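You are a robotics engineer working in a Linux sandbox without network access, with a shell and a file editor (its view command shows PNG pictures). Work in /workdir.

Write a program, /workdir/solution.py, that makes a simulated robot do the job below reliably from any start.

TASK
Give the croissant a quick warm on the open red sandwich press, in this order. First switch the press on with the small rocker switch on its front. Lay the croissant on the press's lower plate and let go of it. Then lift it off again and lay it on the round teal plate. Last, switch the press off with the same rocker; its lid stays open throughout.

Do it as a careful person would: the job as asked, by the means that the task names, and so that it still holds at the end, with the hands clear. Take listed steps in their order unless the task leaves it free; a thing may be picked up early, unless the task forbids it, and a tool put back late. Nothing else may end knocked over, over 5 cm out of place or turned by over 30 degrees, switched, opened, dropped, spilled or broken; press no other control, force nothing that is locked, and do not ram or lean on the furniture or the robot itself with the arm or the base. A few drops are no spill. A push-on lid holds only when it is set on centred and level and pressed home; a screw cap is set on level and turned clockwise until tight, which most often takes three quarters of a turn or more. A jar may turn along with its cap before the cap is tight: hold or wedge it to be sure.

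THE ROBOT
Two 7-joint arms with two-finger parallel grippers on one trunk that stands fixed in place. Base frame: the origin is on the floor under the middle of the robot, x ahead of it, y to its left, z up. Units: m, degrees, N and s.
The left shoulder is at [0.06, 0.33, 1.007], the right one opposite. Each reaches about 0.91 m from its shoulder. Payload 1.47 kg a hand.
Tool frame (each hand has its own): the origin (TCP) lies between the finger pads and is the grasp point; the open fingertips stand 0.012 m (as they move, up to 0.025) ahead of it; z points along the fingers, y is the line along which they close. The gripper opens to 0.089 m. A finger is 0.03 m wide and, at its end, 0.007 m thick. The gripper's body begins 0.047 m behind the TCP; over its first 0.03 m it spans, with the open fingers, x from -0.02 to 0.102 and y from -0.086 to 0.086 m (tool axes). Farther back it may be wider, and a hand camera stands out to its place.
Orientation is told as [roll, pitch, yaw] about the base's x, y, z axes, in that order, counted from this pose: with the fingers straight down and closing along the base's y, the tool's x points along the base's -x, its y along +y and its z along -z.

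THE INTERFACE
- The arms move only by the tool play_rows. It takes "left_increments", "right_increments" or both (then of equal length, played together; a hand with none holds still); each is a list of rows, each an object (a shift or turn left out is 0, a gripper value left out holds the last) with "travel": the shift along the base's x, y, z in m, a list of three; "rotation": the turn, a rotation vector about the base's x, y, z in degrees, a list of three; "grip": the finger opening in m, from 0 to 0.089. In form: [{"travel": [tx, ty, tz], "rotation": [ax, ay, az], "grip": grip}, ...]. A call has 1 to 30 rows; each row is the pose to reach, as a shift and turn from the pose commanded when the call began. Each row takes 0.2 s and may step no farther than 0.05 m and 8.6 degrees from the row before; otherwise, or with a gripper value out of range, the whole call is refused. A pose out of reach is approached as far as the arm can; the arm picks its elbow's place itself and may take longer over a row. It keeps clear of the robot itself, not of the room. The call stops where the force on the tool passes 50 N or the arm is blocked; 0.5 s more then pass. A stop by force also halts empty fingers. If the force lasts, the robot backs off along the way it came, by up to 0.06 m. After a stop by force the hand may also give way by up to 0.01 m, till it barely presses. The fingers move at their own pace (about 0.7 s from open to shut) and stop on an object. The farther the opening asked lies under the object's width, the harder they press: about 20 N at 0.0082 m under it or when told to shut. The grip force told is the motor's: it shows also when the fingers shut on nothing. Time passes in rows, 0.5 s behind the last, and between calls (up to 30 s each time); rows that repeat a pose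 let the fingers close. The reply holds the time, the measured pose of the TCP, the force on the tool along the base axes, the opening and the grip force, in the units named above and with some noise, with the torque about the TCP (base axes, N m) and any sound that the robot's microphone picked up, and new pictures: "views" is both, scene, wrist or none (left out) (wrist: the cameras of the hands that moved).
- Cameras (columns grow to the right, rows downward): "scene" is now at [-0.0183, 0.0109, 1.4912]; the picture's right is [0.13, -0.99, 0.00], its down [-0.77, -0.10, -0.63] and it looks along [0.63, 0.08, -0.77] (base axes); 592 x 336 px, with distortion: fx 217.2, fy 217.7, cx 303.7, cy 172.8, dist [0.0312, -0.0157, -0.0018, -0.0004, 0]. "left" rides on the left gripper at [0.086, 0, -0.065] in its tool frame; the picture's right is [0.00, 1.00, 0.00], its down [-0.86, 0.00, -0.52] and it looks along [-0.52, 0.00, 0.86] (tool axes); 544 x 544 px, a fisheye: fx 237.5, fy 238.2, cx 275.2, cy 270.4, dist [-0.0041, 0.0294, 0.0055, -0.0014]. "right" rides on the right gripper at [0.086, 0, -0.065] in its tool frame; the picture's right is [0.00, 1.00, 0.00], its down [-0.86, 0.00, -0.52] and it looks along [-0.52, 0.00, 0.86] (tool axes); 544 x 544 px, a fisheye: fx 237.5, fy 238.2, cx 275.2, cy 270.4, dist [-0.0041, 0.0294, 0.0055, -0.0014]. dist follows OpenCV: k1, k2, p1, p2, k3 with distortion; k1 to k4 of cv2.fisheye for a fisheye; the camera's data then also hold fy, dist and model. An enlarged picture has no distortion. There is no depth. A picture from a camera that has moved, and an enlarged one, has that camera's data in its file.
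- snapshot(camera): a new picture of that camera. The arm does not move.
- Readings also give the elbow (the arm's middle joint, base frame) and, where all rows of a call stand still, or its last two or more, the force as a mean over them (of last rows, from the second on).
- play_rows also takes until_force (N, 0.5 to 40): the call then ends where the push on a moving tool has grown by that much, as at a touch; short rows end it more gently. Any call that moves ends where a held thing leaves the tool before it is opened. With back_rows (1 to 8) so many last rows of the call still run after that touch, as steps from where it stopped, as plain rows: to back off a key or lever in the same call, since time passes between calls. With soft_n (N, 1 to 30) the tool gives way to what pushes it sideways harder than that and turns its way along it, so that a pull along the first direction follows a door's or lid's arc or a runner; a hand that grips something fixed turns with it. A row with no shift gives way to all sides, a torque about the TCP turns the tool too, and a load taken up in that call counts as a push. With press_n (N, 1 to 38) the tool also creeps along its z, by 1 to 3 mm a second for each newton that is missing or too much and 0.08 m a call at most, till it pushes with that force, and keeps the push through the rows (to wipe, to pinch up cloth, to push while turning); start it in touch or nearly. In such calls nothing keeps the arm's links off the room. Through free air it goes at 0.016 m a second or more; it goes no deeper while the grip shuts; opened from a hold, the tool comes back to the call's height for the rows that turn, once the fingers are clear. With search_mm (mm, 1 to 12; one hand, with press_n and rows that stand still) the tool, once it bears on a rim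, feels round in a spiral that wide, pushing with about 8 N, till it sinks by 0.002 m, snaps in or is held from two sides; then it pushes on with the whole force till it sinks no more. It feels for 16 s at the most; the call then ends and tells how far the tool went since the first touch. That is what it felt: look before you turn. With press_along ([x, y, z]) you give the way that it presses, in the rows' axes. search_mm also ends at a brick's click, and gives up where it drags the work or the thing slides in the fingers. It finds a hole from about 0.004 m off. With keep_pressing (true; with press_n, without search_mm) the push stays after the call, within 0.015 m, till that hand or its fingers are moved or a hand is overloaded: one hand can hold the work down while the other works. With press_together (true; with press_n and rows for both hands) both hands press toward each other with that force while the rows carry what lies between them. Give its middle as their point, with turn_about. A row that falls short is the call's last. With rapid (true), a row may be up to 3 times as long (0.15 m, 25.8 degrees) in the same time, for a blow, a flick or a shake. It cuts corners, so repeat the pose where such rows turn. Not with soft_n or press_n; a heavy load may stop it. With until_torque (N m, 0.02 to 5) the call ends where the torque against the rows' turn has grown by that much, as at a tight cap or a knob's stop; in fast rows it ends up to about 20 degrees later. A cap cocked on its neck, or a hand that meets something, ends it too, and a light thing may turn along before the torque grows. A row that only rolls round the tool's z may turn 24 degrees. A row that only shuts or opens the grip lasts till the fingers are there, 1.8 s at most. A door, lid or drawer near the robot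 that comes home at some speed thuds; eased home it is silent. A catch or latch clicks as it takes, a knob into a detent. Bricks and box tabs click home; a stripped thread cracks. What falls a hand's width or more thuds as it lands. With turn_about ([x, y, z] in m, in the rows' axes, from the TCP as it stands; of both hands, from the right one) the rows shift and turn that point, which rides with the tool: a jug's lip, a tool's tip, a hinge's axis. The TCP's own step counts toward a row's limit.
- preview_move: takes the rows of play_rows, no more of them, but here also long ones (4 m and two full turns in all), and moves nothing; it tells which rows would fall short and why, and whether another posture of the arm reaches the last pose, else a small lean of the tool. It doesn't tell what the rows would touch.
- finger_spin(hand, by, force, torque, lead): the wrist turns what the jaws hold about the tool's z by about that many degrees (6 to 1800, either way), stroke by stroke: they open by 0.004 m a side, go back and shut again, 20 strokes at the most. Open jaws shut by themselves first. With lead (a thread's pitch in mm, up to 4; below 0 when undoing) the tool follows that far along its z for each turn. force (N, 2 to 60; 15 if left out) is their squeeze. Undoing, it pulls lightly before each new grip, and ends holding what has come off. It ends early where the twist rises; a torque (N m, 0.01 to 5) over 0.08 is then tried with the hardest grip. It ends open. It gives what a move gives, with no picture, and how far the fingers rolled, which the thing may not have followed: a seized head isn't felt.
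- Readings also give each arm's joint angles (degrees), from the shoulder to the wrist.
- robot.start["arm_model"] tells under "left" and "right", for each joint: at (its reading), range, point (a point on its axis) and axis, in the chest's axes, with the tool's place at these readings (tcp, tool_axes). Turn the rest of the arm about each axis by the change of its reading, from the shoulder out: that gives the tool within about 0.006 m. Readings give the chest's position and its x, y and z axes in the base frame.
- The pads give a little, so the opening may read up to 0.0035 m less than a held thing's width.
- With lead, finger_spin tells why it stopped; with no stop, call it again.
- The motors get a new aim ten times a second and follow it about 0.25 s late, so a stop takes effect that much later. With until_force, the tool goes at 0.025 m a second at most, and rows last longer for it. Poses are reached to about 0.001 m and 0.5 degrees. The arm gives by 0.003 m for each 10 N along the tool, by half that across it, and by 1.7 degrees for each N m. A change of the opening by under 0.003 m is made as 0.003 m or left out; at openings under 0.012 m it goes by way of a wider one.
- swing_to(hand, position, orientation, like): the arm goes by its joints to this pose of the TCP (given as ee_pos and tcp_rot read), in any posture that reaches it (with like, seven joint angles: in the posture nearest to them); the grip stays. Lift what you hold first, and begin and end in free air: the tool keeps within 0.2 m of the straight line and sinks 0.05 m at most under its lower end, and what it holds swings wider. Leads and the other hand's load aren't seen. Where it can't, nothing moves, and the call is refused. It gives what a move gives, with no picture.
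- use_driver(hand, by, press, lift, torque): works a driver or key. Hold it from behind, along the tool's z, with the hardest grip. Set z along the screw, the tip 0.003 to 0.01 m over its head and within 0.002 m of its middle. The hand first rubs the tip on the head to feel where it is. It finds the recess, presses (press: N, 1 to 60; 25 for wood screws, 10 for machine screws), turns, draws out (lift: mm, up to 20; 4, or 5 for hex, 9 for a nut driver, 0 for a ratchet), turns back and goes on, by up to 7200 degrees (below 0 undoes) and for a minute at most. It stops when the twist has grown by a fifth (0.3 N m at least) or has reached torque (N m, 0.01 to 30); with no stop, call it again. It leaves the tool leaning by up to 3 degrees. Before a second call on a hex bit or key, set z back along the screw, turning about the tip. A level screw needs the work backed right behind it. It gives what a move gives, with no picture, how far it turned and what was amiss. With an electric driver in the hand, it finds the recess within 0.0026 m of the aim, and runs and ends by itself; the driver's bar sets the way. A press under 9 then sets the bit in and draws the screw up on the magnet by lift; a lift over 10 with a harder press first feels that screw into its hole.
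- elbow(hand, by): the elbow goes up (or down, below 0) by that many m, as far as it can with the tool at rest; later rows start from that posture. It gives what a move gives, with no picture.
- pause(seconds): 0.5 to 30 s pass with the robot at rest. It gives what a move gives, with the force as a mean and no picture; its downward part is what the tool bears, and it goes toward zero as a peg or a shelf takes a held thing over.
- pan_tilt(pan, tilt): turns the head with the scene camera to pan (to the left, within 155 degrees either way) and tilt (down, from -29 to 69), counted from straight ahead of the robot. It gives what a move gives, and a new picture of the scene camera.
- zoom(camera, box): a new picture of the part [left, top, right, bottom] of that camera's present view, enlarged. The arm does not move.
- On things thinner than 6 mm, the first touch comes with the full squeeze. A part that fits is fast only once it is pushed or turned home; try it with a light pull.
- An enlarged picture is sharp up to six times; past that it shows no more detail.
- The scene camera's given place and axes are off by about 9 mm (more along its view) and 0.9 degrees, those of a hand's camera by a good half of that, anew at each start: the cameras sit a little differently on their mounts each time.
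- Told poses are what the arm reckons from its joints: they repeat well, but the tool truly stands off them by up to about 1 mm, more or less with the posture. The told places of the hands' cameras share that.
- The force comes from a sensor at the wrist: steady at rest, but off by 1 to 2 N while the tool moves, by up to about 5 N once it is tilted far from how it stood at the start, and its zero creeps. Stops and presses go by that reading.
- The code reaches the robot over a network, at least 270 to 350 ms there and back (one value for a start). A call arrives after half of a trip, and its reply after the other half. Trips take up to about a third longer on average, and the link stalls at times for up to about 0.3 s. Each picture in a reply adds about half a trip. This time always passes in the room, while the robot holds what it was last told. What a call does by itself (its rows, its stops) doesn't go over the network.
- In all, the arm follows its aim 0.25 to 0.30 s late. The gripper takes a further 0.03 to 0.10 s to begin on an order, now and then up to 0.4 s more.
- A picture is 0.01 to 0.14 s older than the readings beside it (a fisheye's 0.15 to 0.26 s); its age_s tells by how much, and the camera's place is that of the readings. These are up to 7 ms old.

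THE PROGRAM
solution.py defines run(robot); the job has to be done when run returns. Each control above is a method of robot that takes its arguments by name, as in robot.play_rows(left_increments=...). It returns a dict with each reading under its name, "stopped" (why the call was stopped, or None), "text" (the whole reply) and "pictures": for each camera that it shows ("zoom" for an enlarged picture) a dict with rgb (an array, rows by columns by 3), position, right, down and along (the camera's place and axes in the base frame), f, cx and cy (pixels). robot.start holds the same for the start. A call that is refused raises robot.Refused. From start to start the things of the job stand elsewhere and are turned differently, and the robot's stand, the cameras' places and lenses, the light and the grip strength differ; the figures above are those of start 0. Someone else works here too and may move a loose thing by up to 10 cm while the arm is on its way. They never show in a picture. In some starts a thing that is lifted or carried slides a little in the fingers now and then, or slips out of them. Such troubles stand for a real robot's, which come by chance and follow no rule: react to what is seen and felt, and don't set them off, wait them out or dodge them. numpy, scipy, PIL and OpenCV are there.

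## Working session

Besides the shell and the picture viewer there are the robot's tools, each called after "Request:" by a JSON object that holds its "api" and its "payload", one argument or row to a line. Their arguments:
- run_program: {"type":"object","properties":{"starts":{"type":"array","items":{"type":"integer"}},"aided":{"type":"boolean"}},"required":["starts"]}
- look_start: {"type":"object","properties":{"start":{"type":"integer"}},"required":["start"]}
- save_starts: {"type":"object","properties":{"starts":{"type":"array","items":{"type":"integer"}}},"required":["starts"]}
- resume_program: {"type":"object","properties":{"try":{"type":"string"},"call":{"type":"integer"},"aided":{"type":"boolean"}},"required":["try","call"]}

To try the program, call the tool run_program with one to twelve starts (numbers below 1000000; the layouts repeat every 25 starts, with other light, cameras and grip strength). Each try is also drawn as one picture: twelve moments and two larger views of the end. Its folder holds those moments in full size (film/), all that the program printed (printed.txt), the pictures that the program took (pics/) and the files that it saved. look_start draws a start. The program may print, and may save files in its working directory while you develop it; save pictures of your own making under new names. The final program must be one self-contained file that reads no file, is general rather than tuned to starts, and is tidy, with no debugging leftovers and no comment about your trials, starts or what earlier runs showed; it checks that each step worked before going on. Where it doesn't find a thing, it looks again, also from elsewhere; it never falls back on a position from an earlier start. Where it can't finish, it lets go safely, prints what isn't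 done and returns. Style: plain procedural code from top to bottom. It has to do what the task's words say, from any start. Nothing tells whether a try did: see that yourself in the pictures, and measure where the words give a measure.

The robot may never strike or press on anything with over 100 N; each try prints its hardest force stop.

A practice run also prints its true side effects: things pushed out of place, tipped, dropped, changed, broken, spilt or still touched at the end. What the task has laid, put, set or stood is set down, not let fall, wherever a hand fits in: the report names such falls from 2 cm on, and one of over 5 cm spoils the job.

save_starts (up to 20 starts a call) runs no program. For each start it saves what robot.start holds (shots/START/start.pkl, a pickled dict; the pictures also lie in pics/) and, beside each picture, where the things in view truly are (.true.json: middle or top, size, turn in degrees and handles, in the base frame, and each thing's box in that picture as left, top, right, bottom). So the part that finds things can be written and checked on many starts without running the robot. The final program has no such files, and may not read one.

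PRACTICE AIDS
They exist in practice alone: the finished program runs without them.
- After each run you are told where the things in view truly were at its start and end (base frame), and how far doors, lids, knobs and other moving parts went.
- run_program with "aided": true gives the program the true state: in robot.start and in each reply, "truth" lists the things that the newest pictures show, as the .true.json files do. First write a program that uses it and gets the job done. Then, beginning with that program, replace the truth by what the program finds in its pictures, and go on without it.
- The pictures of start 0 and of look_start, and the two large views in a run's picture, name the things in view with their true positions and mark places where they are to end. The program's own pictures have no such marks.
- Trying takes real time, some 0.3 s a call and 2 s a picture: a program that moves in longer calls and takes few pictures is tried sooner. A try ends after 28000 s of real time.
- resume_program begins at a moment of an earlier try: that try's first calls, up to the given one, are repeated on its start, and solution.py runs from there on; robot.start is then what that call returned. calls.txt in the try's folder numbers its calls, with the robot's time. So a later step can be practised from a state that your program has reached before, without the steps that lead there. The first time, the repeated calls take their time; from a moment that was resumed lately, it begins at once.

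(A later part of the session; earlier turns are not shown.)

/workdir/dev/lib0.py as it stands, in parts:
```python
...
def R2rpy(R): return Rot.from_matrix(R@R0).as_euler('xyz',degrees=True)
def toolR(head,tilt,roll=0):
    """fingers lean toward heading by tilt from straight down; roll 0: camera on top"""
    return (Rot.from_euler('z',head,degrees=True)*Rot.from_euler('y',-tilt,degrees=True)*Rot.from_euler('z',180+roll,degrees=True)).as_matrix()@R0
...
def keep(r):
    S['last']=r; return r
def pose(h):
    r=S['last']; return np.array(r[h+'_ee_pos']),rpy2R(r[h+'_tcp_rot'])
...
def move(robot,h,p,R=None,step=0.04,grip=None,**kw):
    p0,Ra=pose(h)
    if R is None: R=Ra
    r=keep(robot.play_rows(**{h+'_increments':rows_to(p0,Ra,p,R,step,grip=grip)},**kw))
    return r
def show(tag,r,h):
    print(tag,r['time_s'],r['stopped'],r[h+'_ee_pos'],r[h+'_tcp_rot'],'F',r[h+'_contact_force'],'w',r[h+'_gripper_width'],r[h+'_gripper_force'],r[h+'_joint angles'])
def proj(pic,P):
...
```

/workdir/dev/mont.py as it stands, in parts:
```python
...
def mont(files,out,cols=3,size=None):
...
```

Request:
{"api": "run_program", "payload": {
  "starts": [18,15],
  "aided": true
}}

```text
start 18: the program ran to its end; ended at 57 s after 45 calls; force stops 0; side effects: none; picture: runs/006_start18/film.png
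truly, at the start (base frame, m): sandwich press switch middle [0.699, -0.11, 0.928], turned to -7.0 degrees (shut -7.0, open 7.0); croissant middle [0.569, -0.276, 0.927], turned -25.0 degrees; second sandwich press plate top [0.819, 0.0, 0.958], turned -90.0 degrees; teal plate middle [0.786, 0.278, 0.908], turned -169.0 degrees
truly, at the end (base frame, m): sandwich press switch middle [0.699, -0.11, 0.928], turned to -7.0 degrees (shut -7.0, open 7.0); croissant middle [0.569, -0.277, 0.927], turned -25.0 degrees; second sandwich press plate top [0.819, 0.0, 0.958], turned -90.0 degrees; teal plate middle [0.786, 0.278, 0.908], turned -169.0 degrees; sandwich press middle [0.836, 0.0, 0.934], turned -90.0 degrees; mini oven door middle [0.697, -0.611, 1.043], turned to -0.0 degrees (shut 0.0, open 88.0)
truly, parts that move: sandwich press switch turns from -7 (shut) to 7 (open) degrees: -7 at the start, -7 to -7 on the way, -7 at the end; toaster browning dial turns from 0 (shut) to 250 (open) degrees: 100 at the start, 100 to 100 on the way, 100 at the end; toaster lever slides from 0 (shut) to 76 (open) mm: -0 at the start, -0 to -0 on the way, -0 at the end; mini oven door turns from 0 (shut) to 88 (open) degrees: -0 at the start, -0 to -0 on the way, -0 at the end; utensil drawer slides from 0 (shut) to 420 (open) mm: 0 at the start, 0 to 0 on the way, 0 at the end
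a 6.4 None [0.569, -0.2759, 1.1272] [0.1, 0.0, 154.9] F [0.0, -0.1, -0.3] w 0.0887 0.0 [22.0, 9.0, -18.1, 80.1, 2.7, 91.4, 29.3]
{'name': 'croissant', 'centre': [0.569, -0.276, 0.927], 'size': [0.14, 0.066, 0.054], 'yaw': -25.0, 'tilt': 0, 'foot_top_z': [0.9, 0.954]}
{'name': 'croissant', 'centre': [0.569, -0.276, 0.927], 'size': [0.14, 0.066, 0.054], 'yaw': -25.0, 'tilt': 0, 'foot_top_z': [0.9, 0.954]}
a 17.5 None [0.5688, -0.276, 0.9295] [0.1, -0.1, 155.0] F [0.1, -0.1, -0.1] w 0.0887 0.1 [21.6, 10.4, -16.4, 111.0, 3.3, 59.2, 28.6]
{'name': 'croissant', 'centre': [0.569, -0.276, 0.927], 'size': [0.14, 0.066, 0.054], 'yaw': -25.0, 'tilt': 0, 'foot_top_z': [0.9, 0.954]}
0.0780 0.0781 0.0 [0.3, -0.2, 0.0] 20.3
       0.0781 0.0 [0.2, -0.2, -0.1] 21.6
0.0750 0.0747 0.1 [0.2, -0.3, 0.1] 22.8
       0.0747 0.0 [0.2, -0.2, -0.1] 24.1
0.0720 0.0719 0.2 [0.3, -0.1, 0.0] 25.7
       0.0719 0.1 [0.3, -0.3, 0.1] 27.1
0.0690 0.0688 0.2 [0.4, 0.0, 0.1] 28.1
       0.0688 0.0 [0.2, -0.1, 0.0] 29.5
0.0660 0.066 0.0 [0.2, -0.3, -0.1] 31.1
       0.066 0.1 [0.3, -0.2, 0.0] 32.4
0.0630 0.0632 0.6 [0.2, -0.1, 0.6] 33.7
       0.0632 0.5 [0.4, -0.3, 0.6] 35.0
0.0600 0.0601 2.0 [0.4, -0.2, 1.0] 36.4
       0.0601 2.0 [0.6, 0.1, 1.1] 37.7
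0.0570 0.058 3.0 [0.3, 0.1, 2.3] 39.0
       0.0583 2.7 [0.6, 0.0, 2.6] 40.3
{'name': 'croissant', 'centre': [0.569, -0.276, 0.927], 'size': [0.14, 0.066, 0.054], 'yaw': -25.0, 'tilt': 0, 'foot_top_z': [0.9, 0.954]}
a 43.5 None [0.5687, -0.2764, 0.9671] [0.0, 0.1, 155.0] F [0.3, 0.0, -0.6] w 0.058 2.3 [21.5, 8.3, -16.4, 107.2, 2.5, 64.8, 29.1]
a 45.3 None [0.5687, -0.2764, 0.9666] [0.1, 0.0, 155.0] F [0.1, -0.1, -0.7] w 0.058 2.6 [21.5, 8.4, -16.4, 107.2, 2.5, 64.8, 29.1]
[0.18, -0.07, -0.69]
{'name': 'croissant', 'centre': [0.569, -0.276, 0.963], 'size': [0.14, 0.066, 0.054], 'yaw': -25.0, 'tilt': 0, 'foot_top_z': [0.936, 0.991]}
a 49.8 stopped in row 10 (right hand): the force on the tool changed by as much as was asked; the commanded pose now lies on the row's line, as far along as the tool got [0.5691, -0.2765, 0.9293] [0.1, 0.0, 155.1] F [0.1, 0.0, -0.5] w 0.058 2.6 [21.2, 10.4, -16.1, 111.0, 3.2, 59.2, 28.6]
a 51.6 None [0.569, -0.2763, 0.9298] [0.1, 0.0, 155.1] F [0.1, 0.0, -0.5] w 0.058 2.1 [21.2, 10.3, -16.1, 111.0, 3.2, 59.2, 28.6]
[0.13, -0.13, -0.48]
{'name': 'croissant', 'centre': [0.569, -0.277, 0.927], 'size': [0.14, 0.066, 0.054], 'yaw': -25.0, 'tilt': 0, 'foot_top_z': [0.9, 0.954]}

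start 15: the program ran to its end; ended at 55 s after 43 calls; force stops 0; side effects: none; picture: runs/006_start15/film.png
truly, at the start (base frame, m): sandwich press switch middle [0.699, -0.11, 0.928], turned to -7.0 degrees (shut -7.0, open 7.0); croissant middle [0.599, -0.334, 0.927], turned -178.0 degrees; second sandwich press plate top [0.819, 0.0, 0.958], turned -90.0 degrees; teal plate middle [0.707, 0.283, 0.908], turned -16.0 degrees
truly, at the end (base frame, m): sandwich press switch middle [0.699, -0.11, 0.928], turned to -7.0 degrees (shut -7.0, open 7.0); croissant middle [0.6, -0.334, 0.927], turned -178.0 degrees; second sandwich press plate top [0.819, 0.0, 0.958], turned -90.0 degrees; sandwich press middle [0.836, 0.0, 0.934], turned -90.0 degrees; mini oven door middle [0.697, -0.611, 1.043], turned to -0.0 degrees (shut 0.0, open 88.0); sandwich press plate middle [0.999, 0.0, 1.106], turned to 100.0 degrees (shut 0.0, open 100.0)
truly, parts that move: sandwich press switch turns from -7 (shut) to 7 (open) degrees: -7 at the start, -7 to -7 on the way, -7 at the end; toaster browning dial turns from 0 (shut) to 250 (open) degrees: 100 at the start, 100 to 100 on the way, 100 at the end; toaster lever slides from 0 (shut) to 76 (open) mm: -0 at the start, -0 to -0 on the way, -0 at the end; mini oven door turns from 0 (shut) to 88 (open) degrees: -0 at the start, -0 to -0 on the way, -0 at the end; sandwich press plate turns from 0 (shut) to 100 (open) degrees: 100 at the start, 100 to 100 on the way, 100 at the end; utensil drawer slides from 0 (shut) to 420 (open) mm: 0 at the start, 0 to 0 on the way, 0 at the end
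a 5.8 None [0.5988, -0.3337, 1.1275] [-0.1, 0.0, -178.2] F [0.1, 0.4, 0.3] w 0.0888 0.0 [13.1, 15.4, -17.3, 71.8, 4.6, 93.5, -5.1]
{'name': 'croissant', 'centre': [0.599, -0.334, 0.927], 'size': [0.14, 0.066, 0.054], 'yaw': -178.0, 'tilt': 0, 'foot_top_z': [0.9, 0.954]}
{'name': 'croissant', 'centre': [0.599, -0.334, 0.927], 'size': [0.14, 0.066, 0.054], 'yaw': -178.0, 'tilt': 0, 'foot_top_z': [0.9, 0.954]}
a 17.9 None [0.5989, -0.3348, 0.9301] [0.0, -0.1, -178.1] F [0.1, 0.6, 0.4] w 0.0888 0.1 [13.6, 15.5, -15.6, 104.2, 4.7, 61.0, -5.7]
{'name': 'croissant', 'centre': [0.599, -0.334, 0.927], 'size': [0.14, 0.066, 0.054], 'yaw': -178.0, 'tilt': 0, 'foot_top_z': [0.9, 0.954]}
0.0780 0.078 0.1 [0.2, 0.6, 0.4] 20.8
       0.078 0.0 [0.2, 0.5, 0.4] 22.2
0.0750 0.0748 0.0 [0.0, 0.4, 0.4] 23.3
       0.0748 0.0 [-0.1, 0.5, 0.3] 24.7
0.0720 0.072 0.0 [0.0, 0.5, 0.3] 25.8
       0.072 0.1 [0.0, 0.5, 0.3] 27.2
0.0690 0.0688 0.0 [0.0, 0.5, 0.4] 28.8
       0.0688 0.1 [0.0, 0.5, 0.4] 30.2
0.0660 0.066 0.4 [-0.1, 0.7, 0.4] 31.3
       0.066 0.5 [-0.1, 0.6, 0.5] 32.7
0.0630 0.0624 1.2 [0.1, 0.2, 1.4] 34.0
       0.0624 0.9 [0.2, -0.2, 0.9] 35.5
0.0600 0.0592 2.6 [0.3, 0.5, 1.4] 36.9
       0.0595 2.2 [0.2, 0.8, 1.5] 38.3
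{'name': 'croissant', 'centre': [0.599, -0.335, 0.927], 'size': [0.14, 0.066, 0.054], 'yaw': -178.0, 'tilt': 0, 'foot_top_z': [0.9, 0.954]}
a 41.7 None [0.5989, -0.3338, 0.967] [0.0, 0.0, -178.1] F [0.2, 0.2, -0.3] w 0.0592 2.3 [13.6, 13.7, -15.6, 100.4, 4.0, 66.5, -5.1]
a 43.6 None [0.5989, -0.3338, 0.967] [0.0, 0.0, -178.1] F [0.3, 0.2, -0.4] w 0.0592 1.6 [13.6, 13.7, -15.6, 100.4, 4.0, 66.5, -5.1]
[0.31, 0.22, -0.43]
{'name': 'croissant', 'centre': [0.599, -0.334, 0.963], 'size': [0.14, 0.066, 0.054], 'yaw': -178.0, 'tilt': 0, 'foot_top_z': [0.936, 0.99]}
a 48.5 stopped in row 11 (right hand): the force on the tool changed by as much as was asked; the commanded pose now lies on the row's line, as far along as the tool got [0.5993, -0.3333, 0.9296] [0.0, -0.1, -177.6] F [0.5, 0.3, -0.6] w 0.0592 2.0 [13.3, 15.5, -15.1, 104.1, 4.6, 61.0, -6.0]
a 50.3 None [0.5994, -0.3334, 0.9303] [0.0, 0.0, -177.6] F [0.5, 0.3, -0.7] w 0.0592 1.7 [13.3, 15.5, -15.1, 104.1, 4.6, 61.0, -6.0]
[0.42, 0.29, -0.61]
{'name': 'croissant', 'centre': [0.6, -0.334, 0.927], 'size': [0.14, 0.066, 0.054], 'yaw': -178.0, 'tilt': 0, 'foot_top_z': [0.9, 0.954]}
```

```bash
cd /workdir/runs; for d in $(ls -d * | tail -2); do echo $d; cut -c1-260 $d/printed.txt; done
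```

```text
006_start15
a 5.8 None [0.5988, -0.3337, 1.1275] [-0.1, 0.0, -178.2] F [0.1, 0.4, 0.3] w 0.0888 0.0 [13.1, 15.4, -17.3, 71.8, 4.6, 93.5, -5.1]
{'name': 'croissant', 'centre': [0.599, -0.334, 0.927], 'size': [0.14, 0.066, 0.054], 'yaw': -178.0, 'tilt': 0, 'foot_top_z': [0.9, 0.954]}
{'name': 'croissant', 'centre': [0.599, -0.334, 0.927], 'size': [0.14, 0.066, 0.054], 'yaw': -178.0, 'tilt': 0, 'foot_top_z': [0.9, 0.954]}
a 17.9 None [0.5989, -0.3348, 0.9301] [0.0, -0.1, -178.1] F [0.1, 0.6, 0.4] w 0.0888 0.1 [13.6, 15.5, -15.6, 104.2, 4.7, 61.0, -5.7]
{'name': 'croissant', 'centre': [0.599, -0.334, 0.927], 'size': [0.14, 0.066, 0.054], 'yaw': -178.0, 'tilt': 0, 'foot_top_z': [0.9, 0.954]}
0.0780 0.078 0.1 [0.2, 0.6, 0.4] 20.8
       0.078 0.0 [0.2, 0.5, 0.4] 22.2
0.0750 0.0748 0.0 [0.0, 0.4, 0.4] 23.3
       0.0748 0.0 [-0.1, 0.5, 0.3] 24.7
0.0720 0.072 0.0 [0.0, 0.5, 0.3] 25.8
       0.072 0.1 [0.0, 0.5, 0.3] 27.2
0.0690 0.0688 0.0 [0.0, 0.5, 0.4] 28.8
       0.0688 0.1 [0.0, 0.5, 0.4] 30.2
0.0660 0.066 0.4 [-0.1, 0.7, 0.4] 31.3
       0.066 0.5 [-0.1, 0.6, 0.5] 32.7
0.0630 0.0624 1.2 [0.1, 0.2, 1.4] 34.0
       0.0624 0.9 [0.2, -0.2, 0.9] 35.5
0.0600 0.0592 2.6 [0.3, 0.5, 1.4] 36.9
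       0.0595 2.2 [0.2, 0.8, 1.5] 38.3
{'name': 'croissant', 'centre': [0.599, -0.335, 0.927], 'size': [0.14, 0.066, 0.054], 'yaw': -178.0, 'tilt': 0, 'foot_top_z': [0.9, 0.954]}
a 41.7 None [0.5989, -0.3338, 0.967] [0.0, 0.0, -178.1] F [0.2, 0.2, -0.3] w 0.0592 2.3 [13.6, 13.7, -15.6, 100.4, 4.0, 66.5, -5.1]
a 43.6 None [0.5989, -0.3338, 0.967] [0.0, 0.0, -178.1] F [0.3, 0.2, -0.4] w 0.0592 1.6 [13.6, 13.7, -15.6, 100.4, 4.0, 66.5, -5.1]
[0.31, 0.22, -0.43]
{'name': 'croissant', 'centre': [0.599, -0.334, 0.963], 'size': [0.14, 0.066, 0.054], 'yaw': -178.0, 'tilt': 0, 'foot_top_z': [0.936, 0.99]}
a 48.5 stopped in row 11 (right hand): the force on the tool changed by as much as was asked; the commanded pose now lies on the row's line, as far along as the tool got [0.5993, -0.3333, 0.9296] [0.0, -0.1, -177.6] F [0.5, 0.3, -0.6] w 0.0592 2.0 [13.3, 15.5,
a 50.3 None [0.5994, -0.3334, 0.9303] [0.0, 0.0, -177.6] F [0.5, 0.3, -0.7] w 0.0592 1.7 [13.3, 15.5, -15.1, 104.1, 4.6, 61.0, -6.0]
[0.42, 0.29, -0.61]
{'name': 'croissant', 'centre': [0.6, -0.334, 0.927], 'size': [0.14, 0.066, 0.054], 'yaw': -178.0, 'tilt': 0, 'foot_top_z': [0.9, 0.954]}
006_start18
a 6.4 None [0.569, -0.2759, 1.1272] [0.1, 0.0, 154.9] F [0.0, -0.1, -0.3] w 0.0887 0.0 [22.0, 9.0, -18.1, 80.1, 2.7, 91.4, 29.3]
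{'name': 'croissant', 'centre': [0.569, -0.276, 0.927], 'size': [0.14, 0.066, 0.054], 'yaw': -25.0, 'tilt': 0, 'foot_top_z': [0.9, 0.954]}
{'name': 'croissant', 'centre': [0.569, -0.276, 0.927], 'size': [0.14, 0.066, 0.054], 'yaw': -25.0, 'tilt': 0, 'foot_top_z': [0.9, 0.954]}
a 17.5 None [0.5688, -0.276, 0.9295] [0.1, -0.1, 155.0] F [0.1, -0.1, -0.1] w 0.0887 0.1 [21.6, 10.4, -16.4, 111.0, 3.3, 59.2, 28.6]
{'name': 'croissant', 'centre': [0.569, -0.276, 0.927], 'size': [0.14, 0.066, 0.054], 'yaw': -25.0, 'tilt': 0, 'foot_top_z': [0.9, 0.954]}
0.0780 0.0781 0.0 [0.3, -0.2, 0.0] 20.3
       0.0781 0.0 [0.2, -0.2, -0.1] 21.6
0.0750 0.0747 0.1 [0.2, -0.3, 0.1] 22.8
       0.0747 0.0 [0.2, -0.2, -0.1] 24.1
0.0720 0.0719 0.2 [0.3, -0.1, 0.0] 25.7
       0.0719 0.1 [0.3, -0.3, 0.1] 27.1
0.0690 0.0688 0.2 [0.4, 0.0, 0.1] 28.1
       0.0688 0.0 [0.2, -0.1, 0.0] 29.5
0.0660 0.066 0.0 [0.2, -0.3, -0.1] 31.1
       0.066 0.1 [0.3, -0.2, 0.0] 32.4
0.0630 0.0632 0.6 [0.2, -0.1, 0.6] 33.7
       0.0632 0.5 [0.4, -0.3, 0.6] 35.0
0.0600 0.0601 2.0 [0.4, -0.2, 1.0] 36.4
       0.0601 2.0 [0.6, 0.1, 1.1] 37.7
0.0570 0.058 3.0 [0.3, 0.1, 2.3] 39.0
       0.0583 2.7 [0.6, 0.0, 2.6] 40.3
{'name': 'croissant', 'centre': [0.569, -0.276, 0.927], 'size': [0.14, 0.066, 0.054], 'yaw': -25.0, 'tilt': 0, 'foot_top_z': [0.9, 0.954]}
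a 43.5 None [0.5687, -0.2764, 0.9671] [0.0, 0.1, 155.0] F [0.3, 0.0, -0.6] w 0.058 2.3 [21.5, 8.3, -16.4, 107.2, 2.5, 64.8, 29.1]
a 45.3 None [0.5687, -0.2764, 0.9666] [0.1, 0.0, 155.0] F [0.1, -0.1, -0.7] w 0.058 2.6 [21.5, 8.4, -16.4, 107.2, 2.5, 64.8, 29.1]
[0.18, -0.07, -0.69]
{'name': 'croissant', 'centre': [0.569, -0.276, 0.963], 'size': [0.14, 0.066, 0.054], 'yaw': -25.0, 'tilt': 0, 'foot_top_z': [0.936, 0.991]}
a 49.8 stopped in row 10 (right hand): the force on the tool changed by as much as was asked; the commanded pose now lies on the row's line, as far along as the tool got [0.5691, -0.2765, 0.9293] [0.1, 0.0, 155.1] F [0.1, 0.0, -0.5] w 0.058 2.6 [21.2, 10.4, -1
a 51.6 None [0.569, -0.2763, 0.9298] [0.1, 0.0, 155.1] F [0.1, 0.0, -0.5] w 0.058 2.1 [21.2, 10.3, -16.1, 111.0, 3.2, 59.2, 28.6]
[0.13, -0.13, -0.48]
{'name': 'croissant', 'centre': [0.569, -0.277, 0.927], 'size': [0.14, 0.066, 0.054], 'yaw': -25.0, 'tilt': 0, 'foot_top_z': [0.9, 0.954]}
```

```bash
cd /workdir/dev; cat > /tmp/c.py <<'E'
import sys; sys.path.insert(0,'/workdir/dev')
from lib0 import *; from mont import mont
import json
def white(rgb):
    px=rgb[::4,::4].reshape(-1,3).astype(float); v=px.sum(1)
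    lo,hi=np.percentile(v[v>60],[60,90])
    return np.median(px[(v>=lo)&(v<=hi)],0)
def masks(rgb):
    w=white(rgb)
    n=cv2.GaussianBlur(rgb.astype(np.float32),(0,0),0.7)/w.astype(np.float32)
    h,s,v=cv2.split(cv2.cvtColor(n,cv2.COLOR_RGB2HSV))
    return h,s,v,w
ims=[]
for st in range(25):
    d=pickle.load(open(f'/workdir/shots/{st}/start.pkl','rb'))
    for c in ['scene','left','right']:
        pic=d['pictures'][c]; h,s,v,w=masks(pic['rgb'])
        T={t['name']:t for t in json.load(open(f'/workdir/shots/{st}/pics/000_{c}.true.json'))['things']}
        o=f'{st} {c} {w}'
        for n in ['croissant','teal plate']:
            if n in T and 'box' in T[n]:
                u,vv=proj(pic,np.array(T[n]['centre']))[0].astype(int)
                if 4<u<h.shape[1]-4 and 4<vv<h.shape[0]-4:
                    o+=' %s %s'%(n[:2],[np.round(np.percentile(a[vv-3:vv+4,u-3:u+4],[10,50,90]),2).astype(float).round(2).tolist() for a in (h,s,v)])
        if st<13: print(o)
        if c=='right' and st<12:
            im=pic['rgb'][:,:,::-1].copy()
            im[(h>12)&(h<50)&(s>0.5)&(v>0.2)]=(255,0,255)
            im[((h<10)|(h>335))&(s>0.5)&(v>0.18)]=(0,255,255)
            im[(h>160)&(h<205)&(s>0.25)&(v>0.45)]=(255,0,0)
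            ims.append(im[230:480])
mont(ims,'/tmp/m.png',3)
E
python3 /tmp/c.py
```

```text
0 scene [192. 179. 158.] cr [[26.68, 29.68, 32.1], [0.46, 0.59, 0.66], [0.86, 0.93, 1.02]] te [[184.03, 184.62, 185.3], [0.34, 0.34, 0.34], [0.91, 0.92, 0.92]]
0 left [170. 158. 140.] cr [[27.67, 30.04, 31.43], [0.61, 0.67, 0.73], [0.88, 0.94, 0.99]] te [[178.93, 180.4, 181.62], [0.31, 0.32, 0.33], [0.91, 0.93, 0.94]]
0 right [184. 176. 160.] cr [[24.81, 27.8, 31.47], [0.47, 0.57, 0.69], [0.98, 1.05, 1.1]] te [[166.98, 169.14, 170.9], [0.18, 0.19, 0.2], [0.91, 1.09, 1.1]]
1 scene [201. 188. 161.] cr [[29.36, 32.0, 35.39], [0.53, 0.62, 0.67], [0.83, 0.92, 0.98]] te [[185.97, 186.59, 187.75], [0.3, 0.32, 0.33], [0.8, 0.83, 0.84]]
1 left [144. 130. 114.] cr [[26.44, 29.63, 32.27], [0.63, 0.73, 0.77], [0.8, 0.93, 1.06]] te [[174.49, 175.81, 176.36], [0.31, 0.31, 0.31], [0.92, 0.93, 0.94]]
1 right [201. 186. 156.] cr [[29.79, 31.8, 34.63], [0.52, 0.61, 0.7], [0.9, 0.99, 1.09]] te [[186.92, 187.49, 188.08], [0.32, 0.33, 0.33], [0.94, 0.94, 0.95]]
2 scene [205. 209. 196.] cr [[30.0, 32.54, 35.63], [0.57, 0.64, 0.69], [0.78, 0.85, 0.92]]
2 left [173. 162. 138.] cr [[30.64, 33.49, 35.3], [0.53, 0.56, 0.68], [0.98, 1.05, 1.09]] te [[178.48, 181.08, 182.19], [0.23, 0.24, 0.25], [1.06, 1.07, 1.09]]
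2 right [200. 186. 154.] cr [[28.55, 29.86, 32.46], [0.49, 0.61, 0.71], [0.88, 0.95, 1.04]] te [[188.75, 189.69, 191.13], [0.26, 0.28, 0.3], [1.07, 1.09, 1.11]]
3 scene [222. 181. 140.] cr [[30.13, 33.74, 35.76], [0.55, 0.66, 0.74], [0.82, 0.89, 0.99]] te [[20.54, 28.28, 225.52], [0.12, 0.22, 0.47], [0.07, 0.12, 0.39]]
3 left [177. 163. 138.] cr [[35.1, 36.77, 38.15], [0.53, 0.59, 0.65], [1.11, 1.16, 1.19]] te [[175.43, 176.16, 177.84], [0.28, 0.29, 0.29], [0.84, 0.85, 0.85]]
3 right [179. 169. 148.] cr [[30.17, 32.53, 34.46], [0.69, 0.72, 0.74], [0.93, 0.98, 1.03]] te [[166.69, 167.3, 168.07], [0.29, 0.29, 0.3], [0.82, 0.83, 0.84]]
4 scene [188. 179. 148.] cr [[27.12, 28.54, 31.23], [0.57, 0.68, 0.75], [0.6, 0.74, 0.84]]
4 left [183. 182. 164.] cr [[25.71, 27.22, 39.25], [0.15, 0.55, 0.63], [0.12, 0.46, 0.98]] te [[171.16, 171.79, 172.62], [0.29, 0.3, 0.3], [0.93, 0.93, 0.94]]
4 right [163. 157. 128.] cr [[26.84, 28.8, 30.1], [0.58, 0.62, 0.65], [0.92, 1.0, 1.03]] te [[182.03, 183.06, 183.87], [0.23, 0.24, 0.26], [0.97, 0.98, 0.99]]
5 scene [231. 219. 195.] cr [[221.2, 223.29, 224.85], [0.06, 0.07, 0.07], [1.04, 1.06, 1.07]] te [[169.86, 170.59, 171.22], [0.28, 0.28, 0.28], [0.76, 0.76, 0.77]]
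5 left [231. 224. 200.] cr [[30.02, 33.38, 35.48], [0.53, 0.59, 0.62], [0.82, 0.87, 0.92]] te [[174.8, 175.93, 176.62], [0.24, 0.25, 0.25], [0.8, 0.81, 0.82]]
5 right [183. 175. 153.] cr [[33.6, 36.32, 37.46], [0.64, 0.66, 0.69], [0.99, 1.03, 1.05]] te [[173.53, 174.29, 175.1], [0.22, 0.24, 0.25], [0.93, 0.94, 0.96]]
6 scene [220. 210. 200.] cr [[31.96, 34.86, 36.95], [0.5, 0.56, 0.61], [0.85, 0.93, 0.97]] te [[179.92, 181.61, 182.84], [0.26, 0.27, 0.28], [0.85, 0.86, 0.87]]
6 left [206. 197. 183.] cr [[31.57, 35.1, 37.11], [0.46, 0.5, 0.6], [0.96, 1.04, 1.07]] te [[178.17, 178.59, 179.35], [0.28, 0.28, 0.29], [0.91, 0.92, 0.92]]
6 right [189. 183. 166.] cr [[30.68, 31.32, 33.15], [0.5, 0.6, 0.66], [0.38, 0.94, 1.03]] te [[177.92, 179.04, 179.9], [0.26, 0.29, 0.3], [0.95, 0.96, 0.97]]
7 scene [198. 188. 165.] cr [[220.69, 222.01, 223.53], [0.12, 0.13, 0.13], [0.92, 0.94, 0.95]] te [[214.84, 219.71, 222.46], [0.06, 0.15, 0.18], [0.39, 0.88, 0.93]]
7 left [175. 171. 162.] cr [[29.62, 34.28, 36.7], [0.55, 0.6, 0.65], [1.01, 1.1, 1.14]] te [[166.41, 168.03, 169.55], [0.27, 0.28, 0.28], [0.94, 0.94, 0.95]]
7 right [190. 181. 163.] cr [[15.4, 21.51, 27.34], [0.07, 0.09, 0.1], [0.29, 0.29, 0.3]] te [[173.48, 174.25, 175.2], [0.22, 0.24, 0.26], [0.97, 0.98, 1.0]]
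8 scene [218. 218. 206.] cr [[218.74, 221.6, 223.64], [0.09, 0.09, 0.1], [0.96, 0.97, 0.98]] te [[175.16, 182.06, 207.25], [0.06, 0.27, 0.3], [0.12, 0.25, 0.84]]
8 left [205. 200. 192.] cr [[27.74, 31.0, 34.39], [0.51, 0.58, 0.73], [0.9, 1.0, 1.07]] te [[168.27, 169.04, 169.51], [0.27, 0.27, 0.28], [0.96, 0.96, 0.96]]
8 right [191. 179. 159.] cr [[8.77, 37.59, 331.63], [0.03, 0.05, 0.07], [0.16, 0.17, 0.17]] te [[175.8, 176.61, 177.44], [0.25, 0.26, 0.27], [1.0, 1.0, 1.01]]
9 scene [199. 184. 158.] cr [[26.4, 27.46, 30.41], [0.69, 0.73, 0.77], [0.71, 0.78, 0.85]] te [[178.81, 179.79, 180.63], [0.33, 0.34, 0.34], [0.76, 0.77, 0.77]]
9 left [204. 188. 168.] cr [[25.88, 27.88, 29.64], [0.67, 0.73, 0.79], [0.8, 0.85, 0.93]] te [[171.74, 172.51, 173.08], [0.3, 0.31, 0.32], [0.86, 0.86, 0.87]]
9 right [180. 163. 132.] cr [[25.91, 28.28, 29.59], [0.56, 0.7, 0.76], [0.81, 0.88, 0.98]] te [[187.5, 188.94, 189.89], [0.34, 0.35, 0.36], [0.92, 0.93, 0.95]]
10 scene [198. 186. 162.] cr [[26.83, 28.54, 29.96], [0.63, 0.7, 0.77], [0.72, 0.76, 0.84]] te [[183.84, 184.75, 185.87], [0.3, 0.32, 0.33], [0.8, 0.81, 0.82]]
10 left [188. 179. 159.] cr [[28.68, 30.53, 33.18], [0.52, 0.58, 0.68], [0.86, 0.94, 1.0]] te [[182.77, 183.27, 183.74], [0.32, 0.33, 0.33], [0.94, 0.94, 0.95]]
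10 right [176. 162. 146.] cr [[29.06, 30.6, 32.4], [0.59, 0.67, 0.74], [0.9, 0.95, 1.03]] te [[178.38, 179.6, 181.13], [0.23, 0.26, 0.28], [0.94, 0.96, 0.97]]
11 scene [223. 213. 181.] cr [[29.09, 30.9, 32.55], [0.58, 0.67, 0.74], [0.75, 0.8, 0.85]] te [[182.67, 183.79, 186.19], [0.28, 0.3, 0.31], [0.68, 0.87, 0.88]]
11 left [207. 194. 166.] cr [[32.09, 34.5, 36.86], [0.5, 0.63, 0.71], [0.92, 0.93, 0.97]] te [[181.24, 182.09, 182.74], [0.28, 0.28, 0.28], [0.96, 0.97, 0.98]]
11 right [223. 214. 186.] cr [[28.51, 30.73, 32.88], [0.61, 0.65, 0.7], [0.85, 0.93, 0.96]] te [[179.71, 180.35, 181.15], [0.27, 0.27, 0.28], [0.96, 0.97, 0.98]]
12 scene [215. 203. 177.] cr [[26.71, 29.88, 33.4], [0.56, 0.66, 0.74], [0.69, 0.72, 0.79]] te [[183.59, 184.39, 185.37], [0.31, 0.31, 0.32], [0.91, 0.92, 0.93]]
12 left [205. 192. 169.] cr [[25.51, 26.28, 28.58], [0.51, 0.62, 0.76], [0.77, 0.86, 0.93]] te [[180.6, 180.94, 181.46], [0.29, 0.29, 0.29], [1.0, 1.0, 1.01]]
12 right [201. 183. 156.] cr [[24.84, 26.21, 28.56], [0.52, 0.63, 0.8], [0.71, 0.8, 0.89]] te [[181.92, 182.4, 182.76], [0.29, 0.29, 0.3], [0.98, 0.99, 0.99]]
```

View /tmp/m.png

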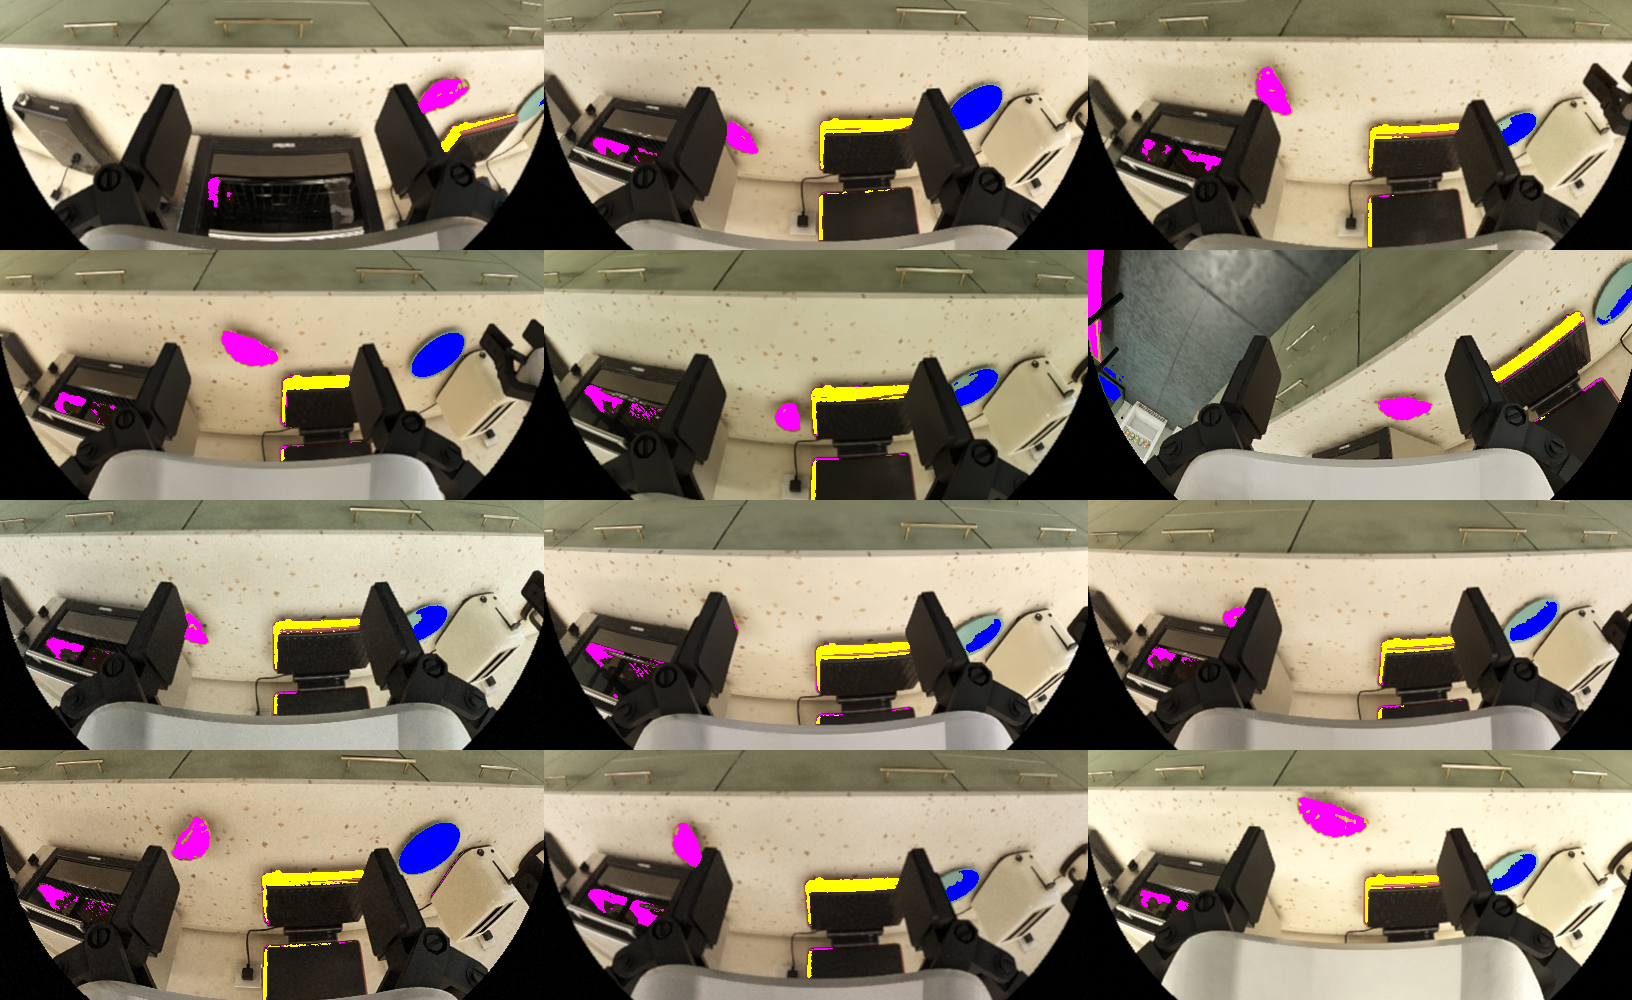

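```bash
cd /workdir/dev; cat > e4.py <<'E'
def run(robot):
    keep(robot.start)
    T={}
    def note(r):
        for t in r['truth']: T[t['name']]=t
        return r
    note(robot.start)
    data=[]
    for h,s in (('left',1),('right',-1)):
        r=keep(robot.swing_to(hand=h,position=[0.38,0.42*s,1.22],orientation=R2rpy(toolR(-5*s,45)).tolist(),like=[-20*s,-35,0,125,0,55,0])); show(h,r,h)
    r=note(robot.pan_tilt(pan=0,tilt=42)); data.append(('survey','scene',r['pictures']['scene'],None))
    for h in ('left','right'):
        r=note(robot.snapshot(camera=h)); data.append(('survey',h,r['pictures'][h],pose(h)))
    pp=T['second sandwich press plate']; hd=pp['yaw']+90
    Rp=Rot.from_euler('z',hd,degrees=True).as_matrix(); O=np.array(pp['top'][:2]+[0])
    sw=O+Rp@[-0.12,-0.11,0]
    h='left' if sw[1]>0 else 'right'
    r=move(robot,h,O+Rp@[-0.24,-0.08,1.04],toolR(hd,40),grip=0); show('view',r,h)
    r=note(robot.snapshot(camera=h)); data.append(('press',h,r['pictures'][h],pose(h)))
    c=T['croissant']; C=np.array(c['centre'])
    sh=np.array([0.06,0.33 if h=='left' else -0.33]); d=C[:2]-sh; hd=np.degrees(np.arctan2(d[1],d[0])); d/=np.linalg.norm(d)
    r=move(robot,h,[C[0]-0.08*d[0],C[1]-0.08*d[1],1.06],toolR(hd,45),grip=0.089); show('cview',r,h)
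    r=note(robot.snapshot(camera=h)); data.append(('croissant',h,r['pictures'][h],pose(h)))
    pickle.dump((data,T),open('data.pkl','wb'))
    for n in T:
        if 'oven' in n or n=='toaster': print(n,np.round(Rp.T@(np.array(T[n]['centre'])-O),3),T[n].get('size'))
E
cat lib0.py e4.py > ../solution.py
```

```text
(no output)
```

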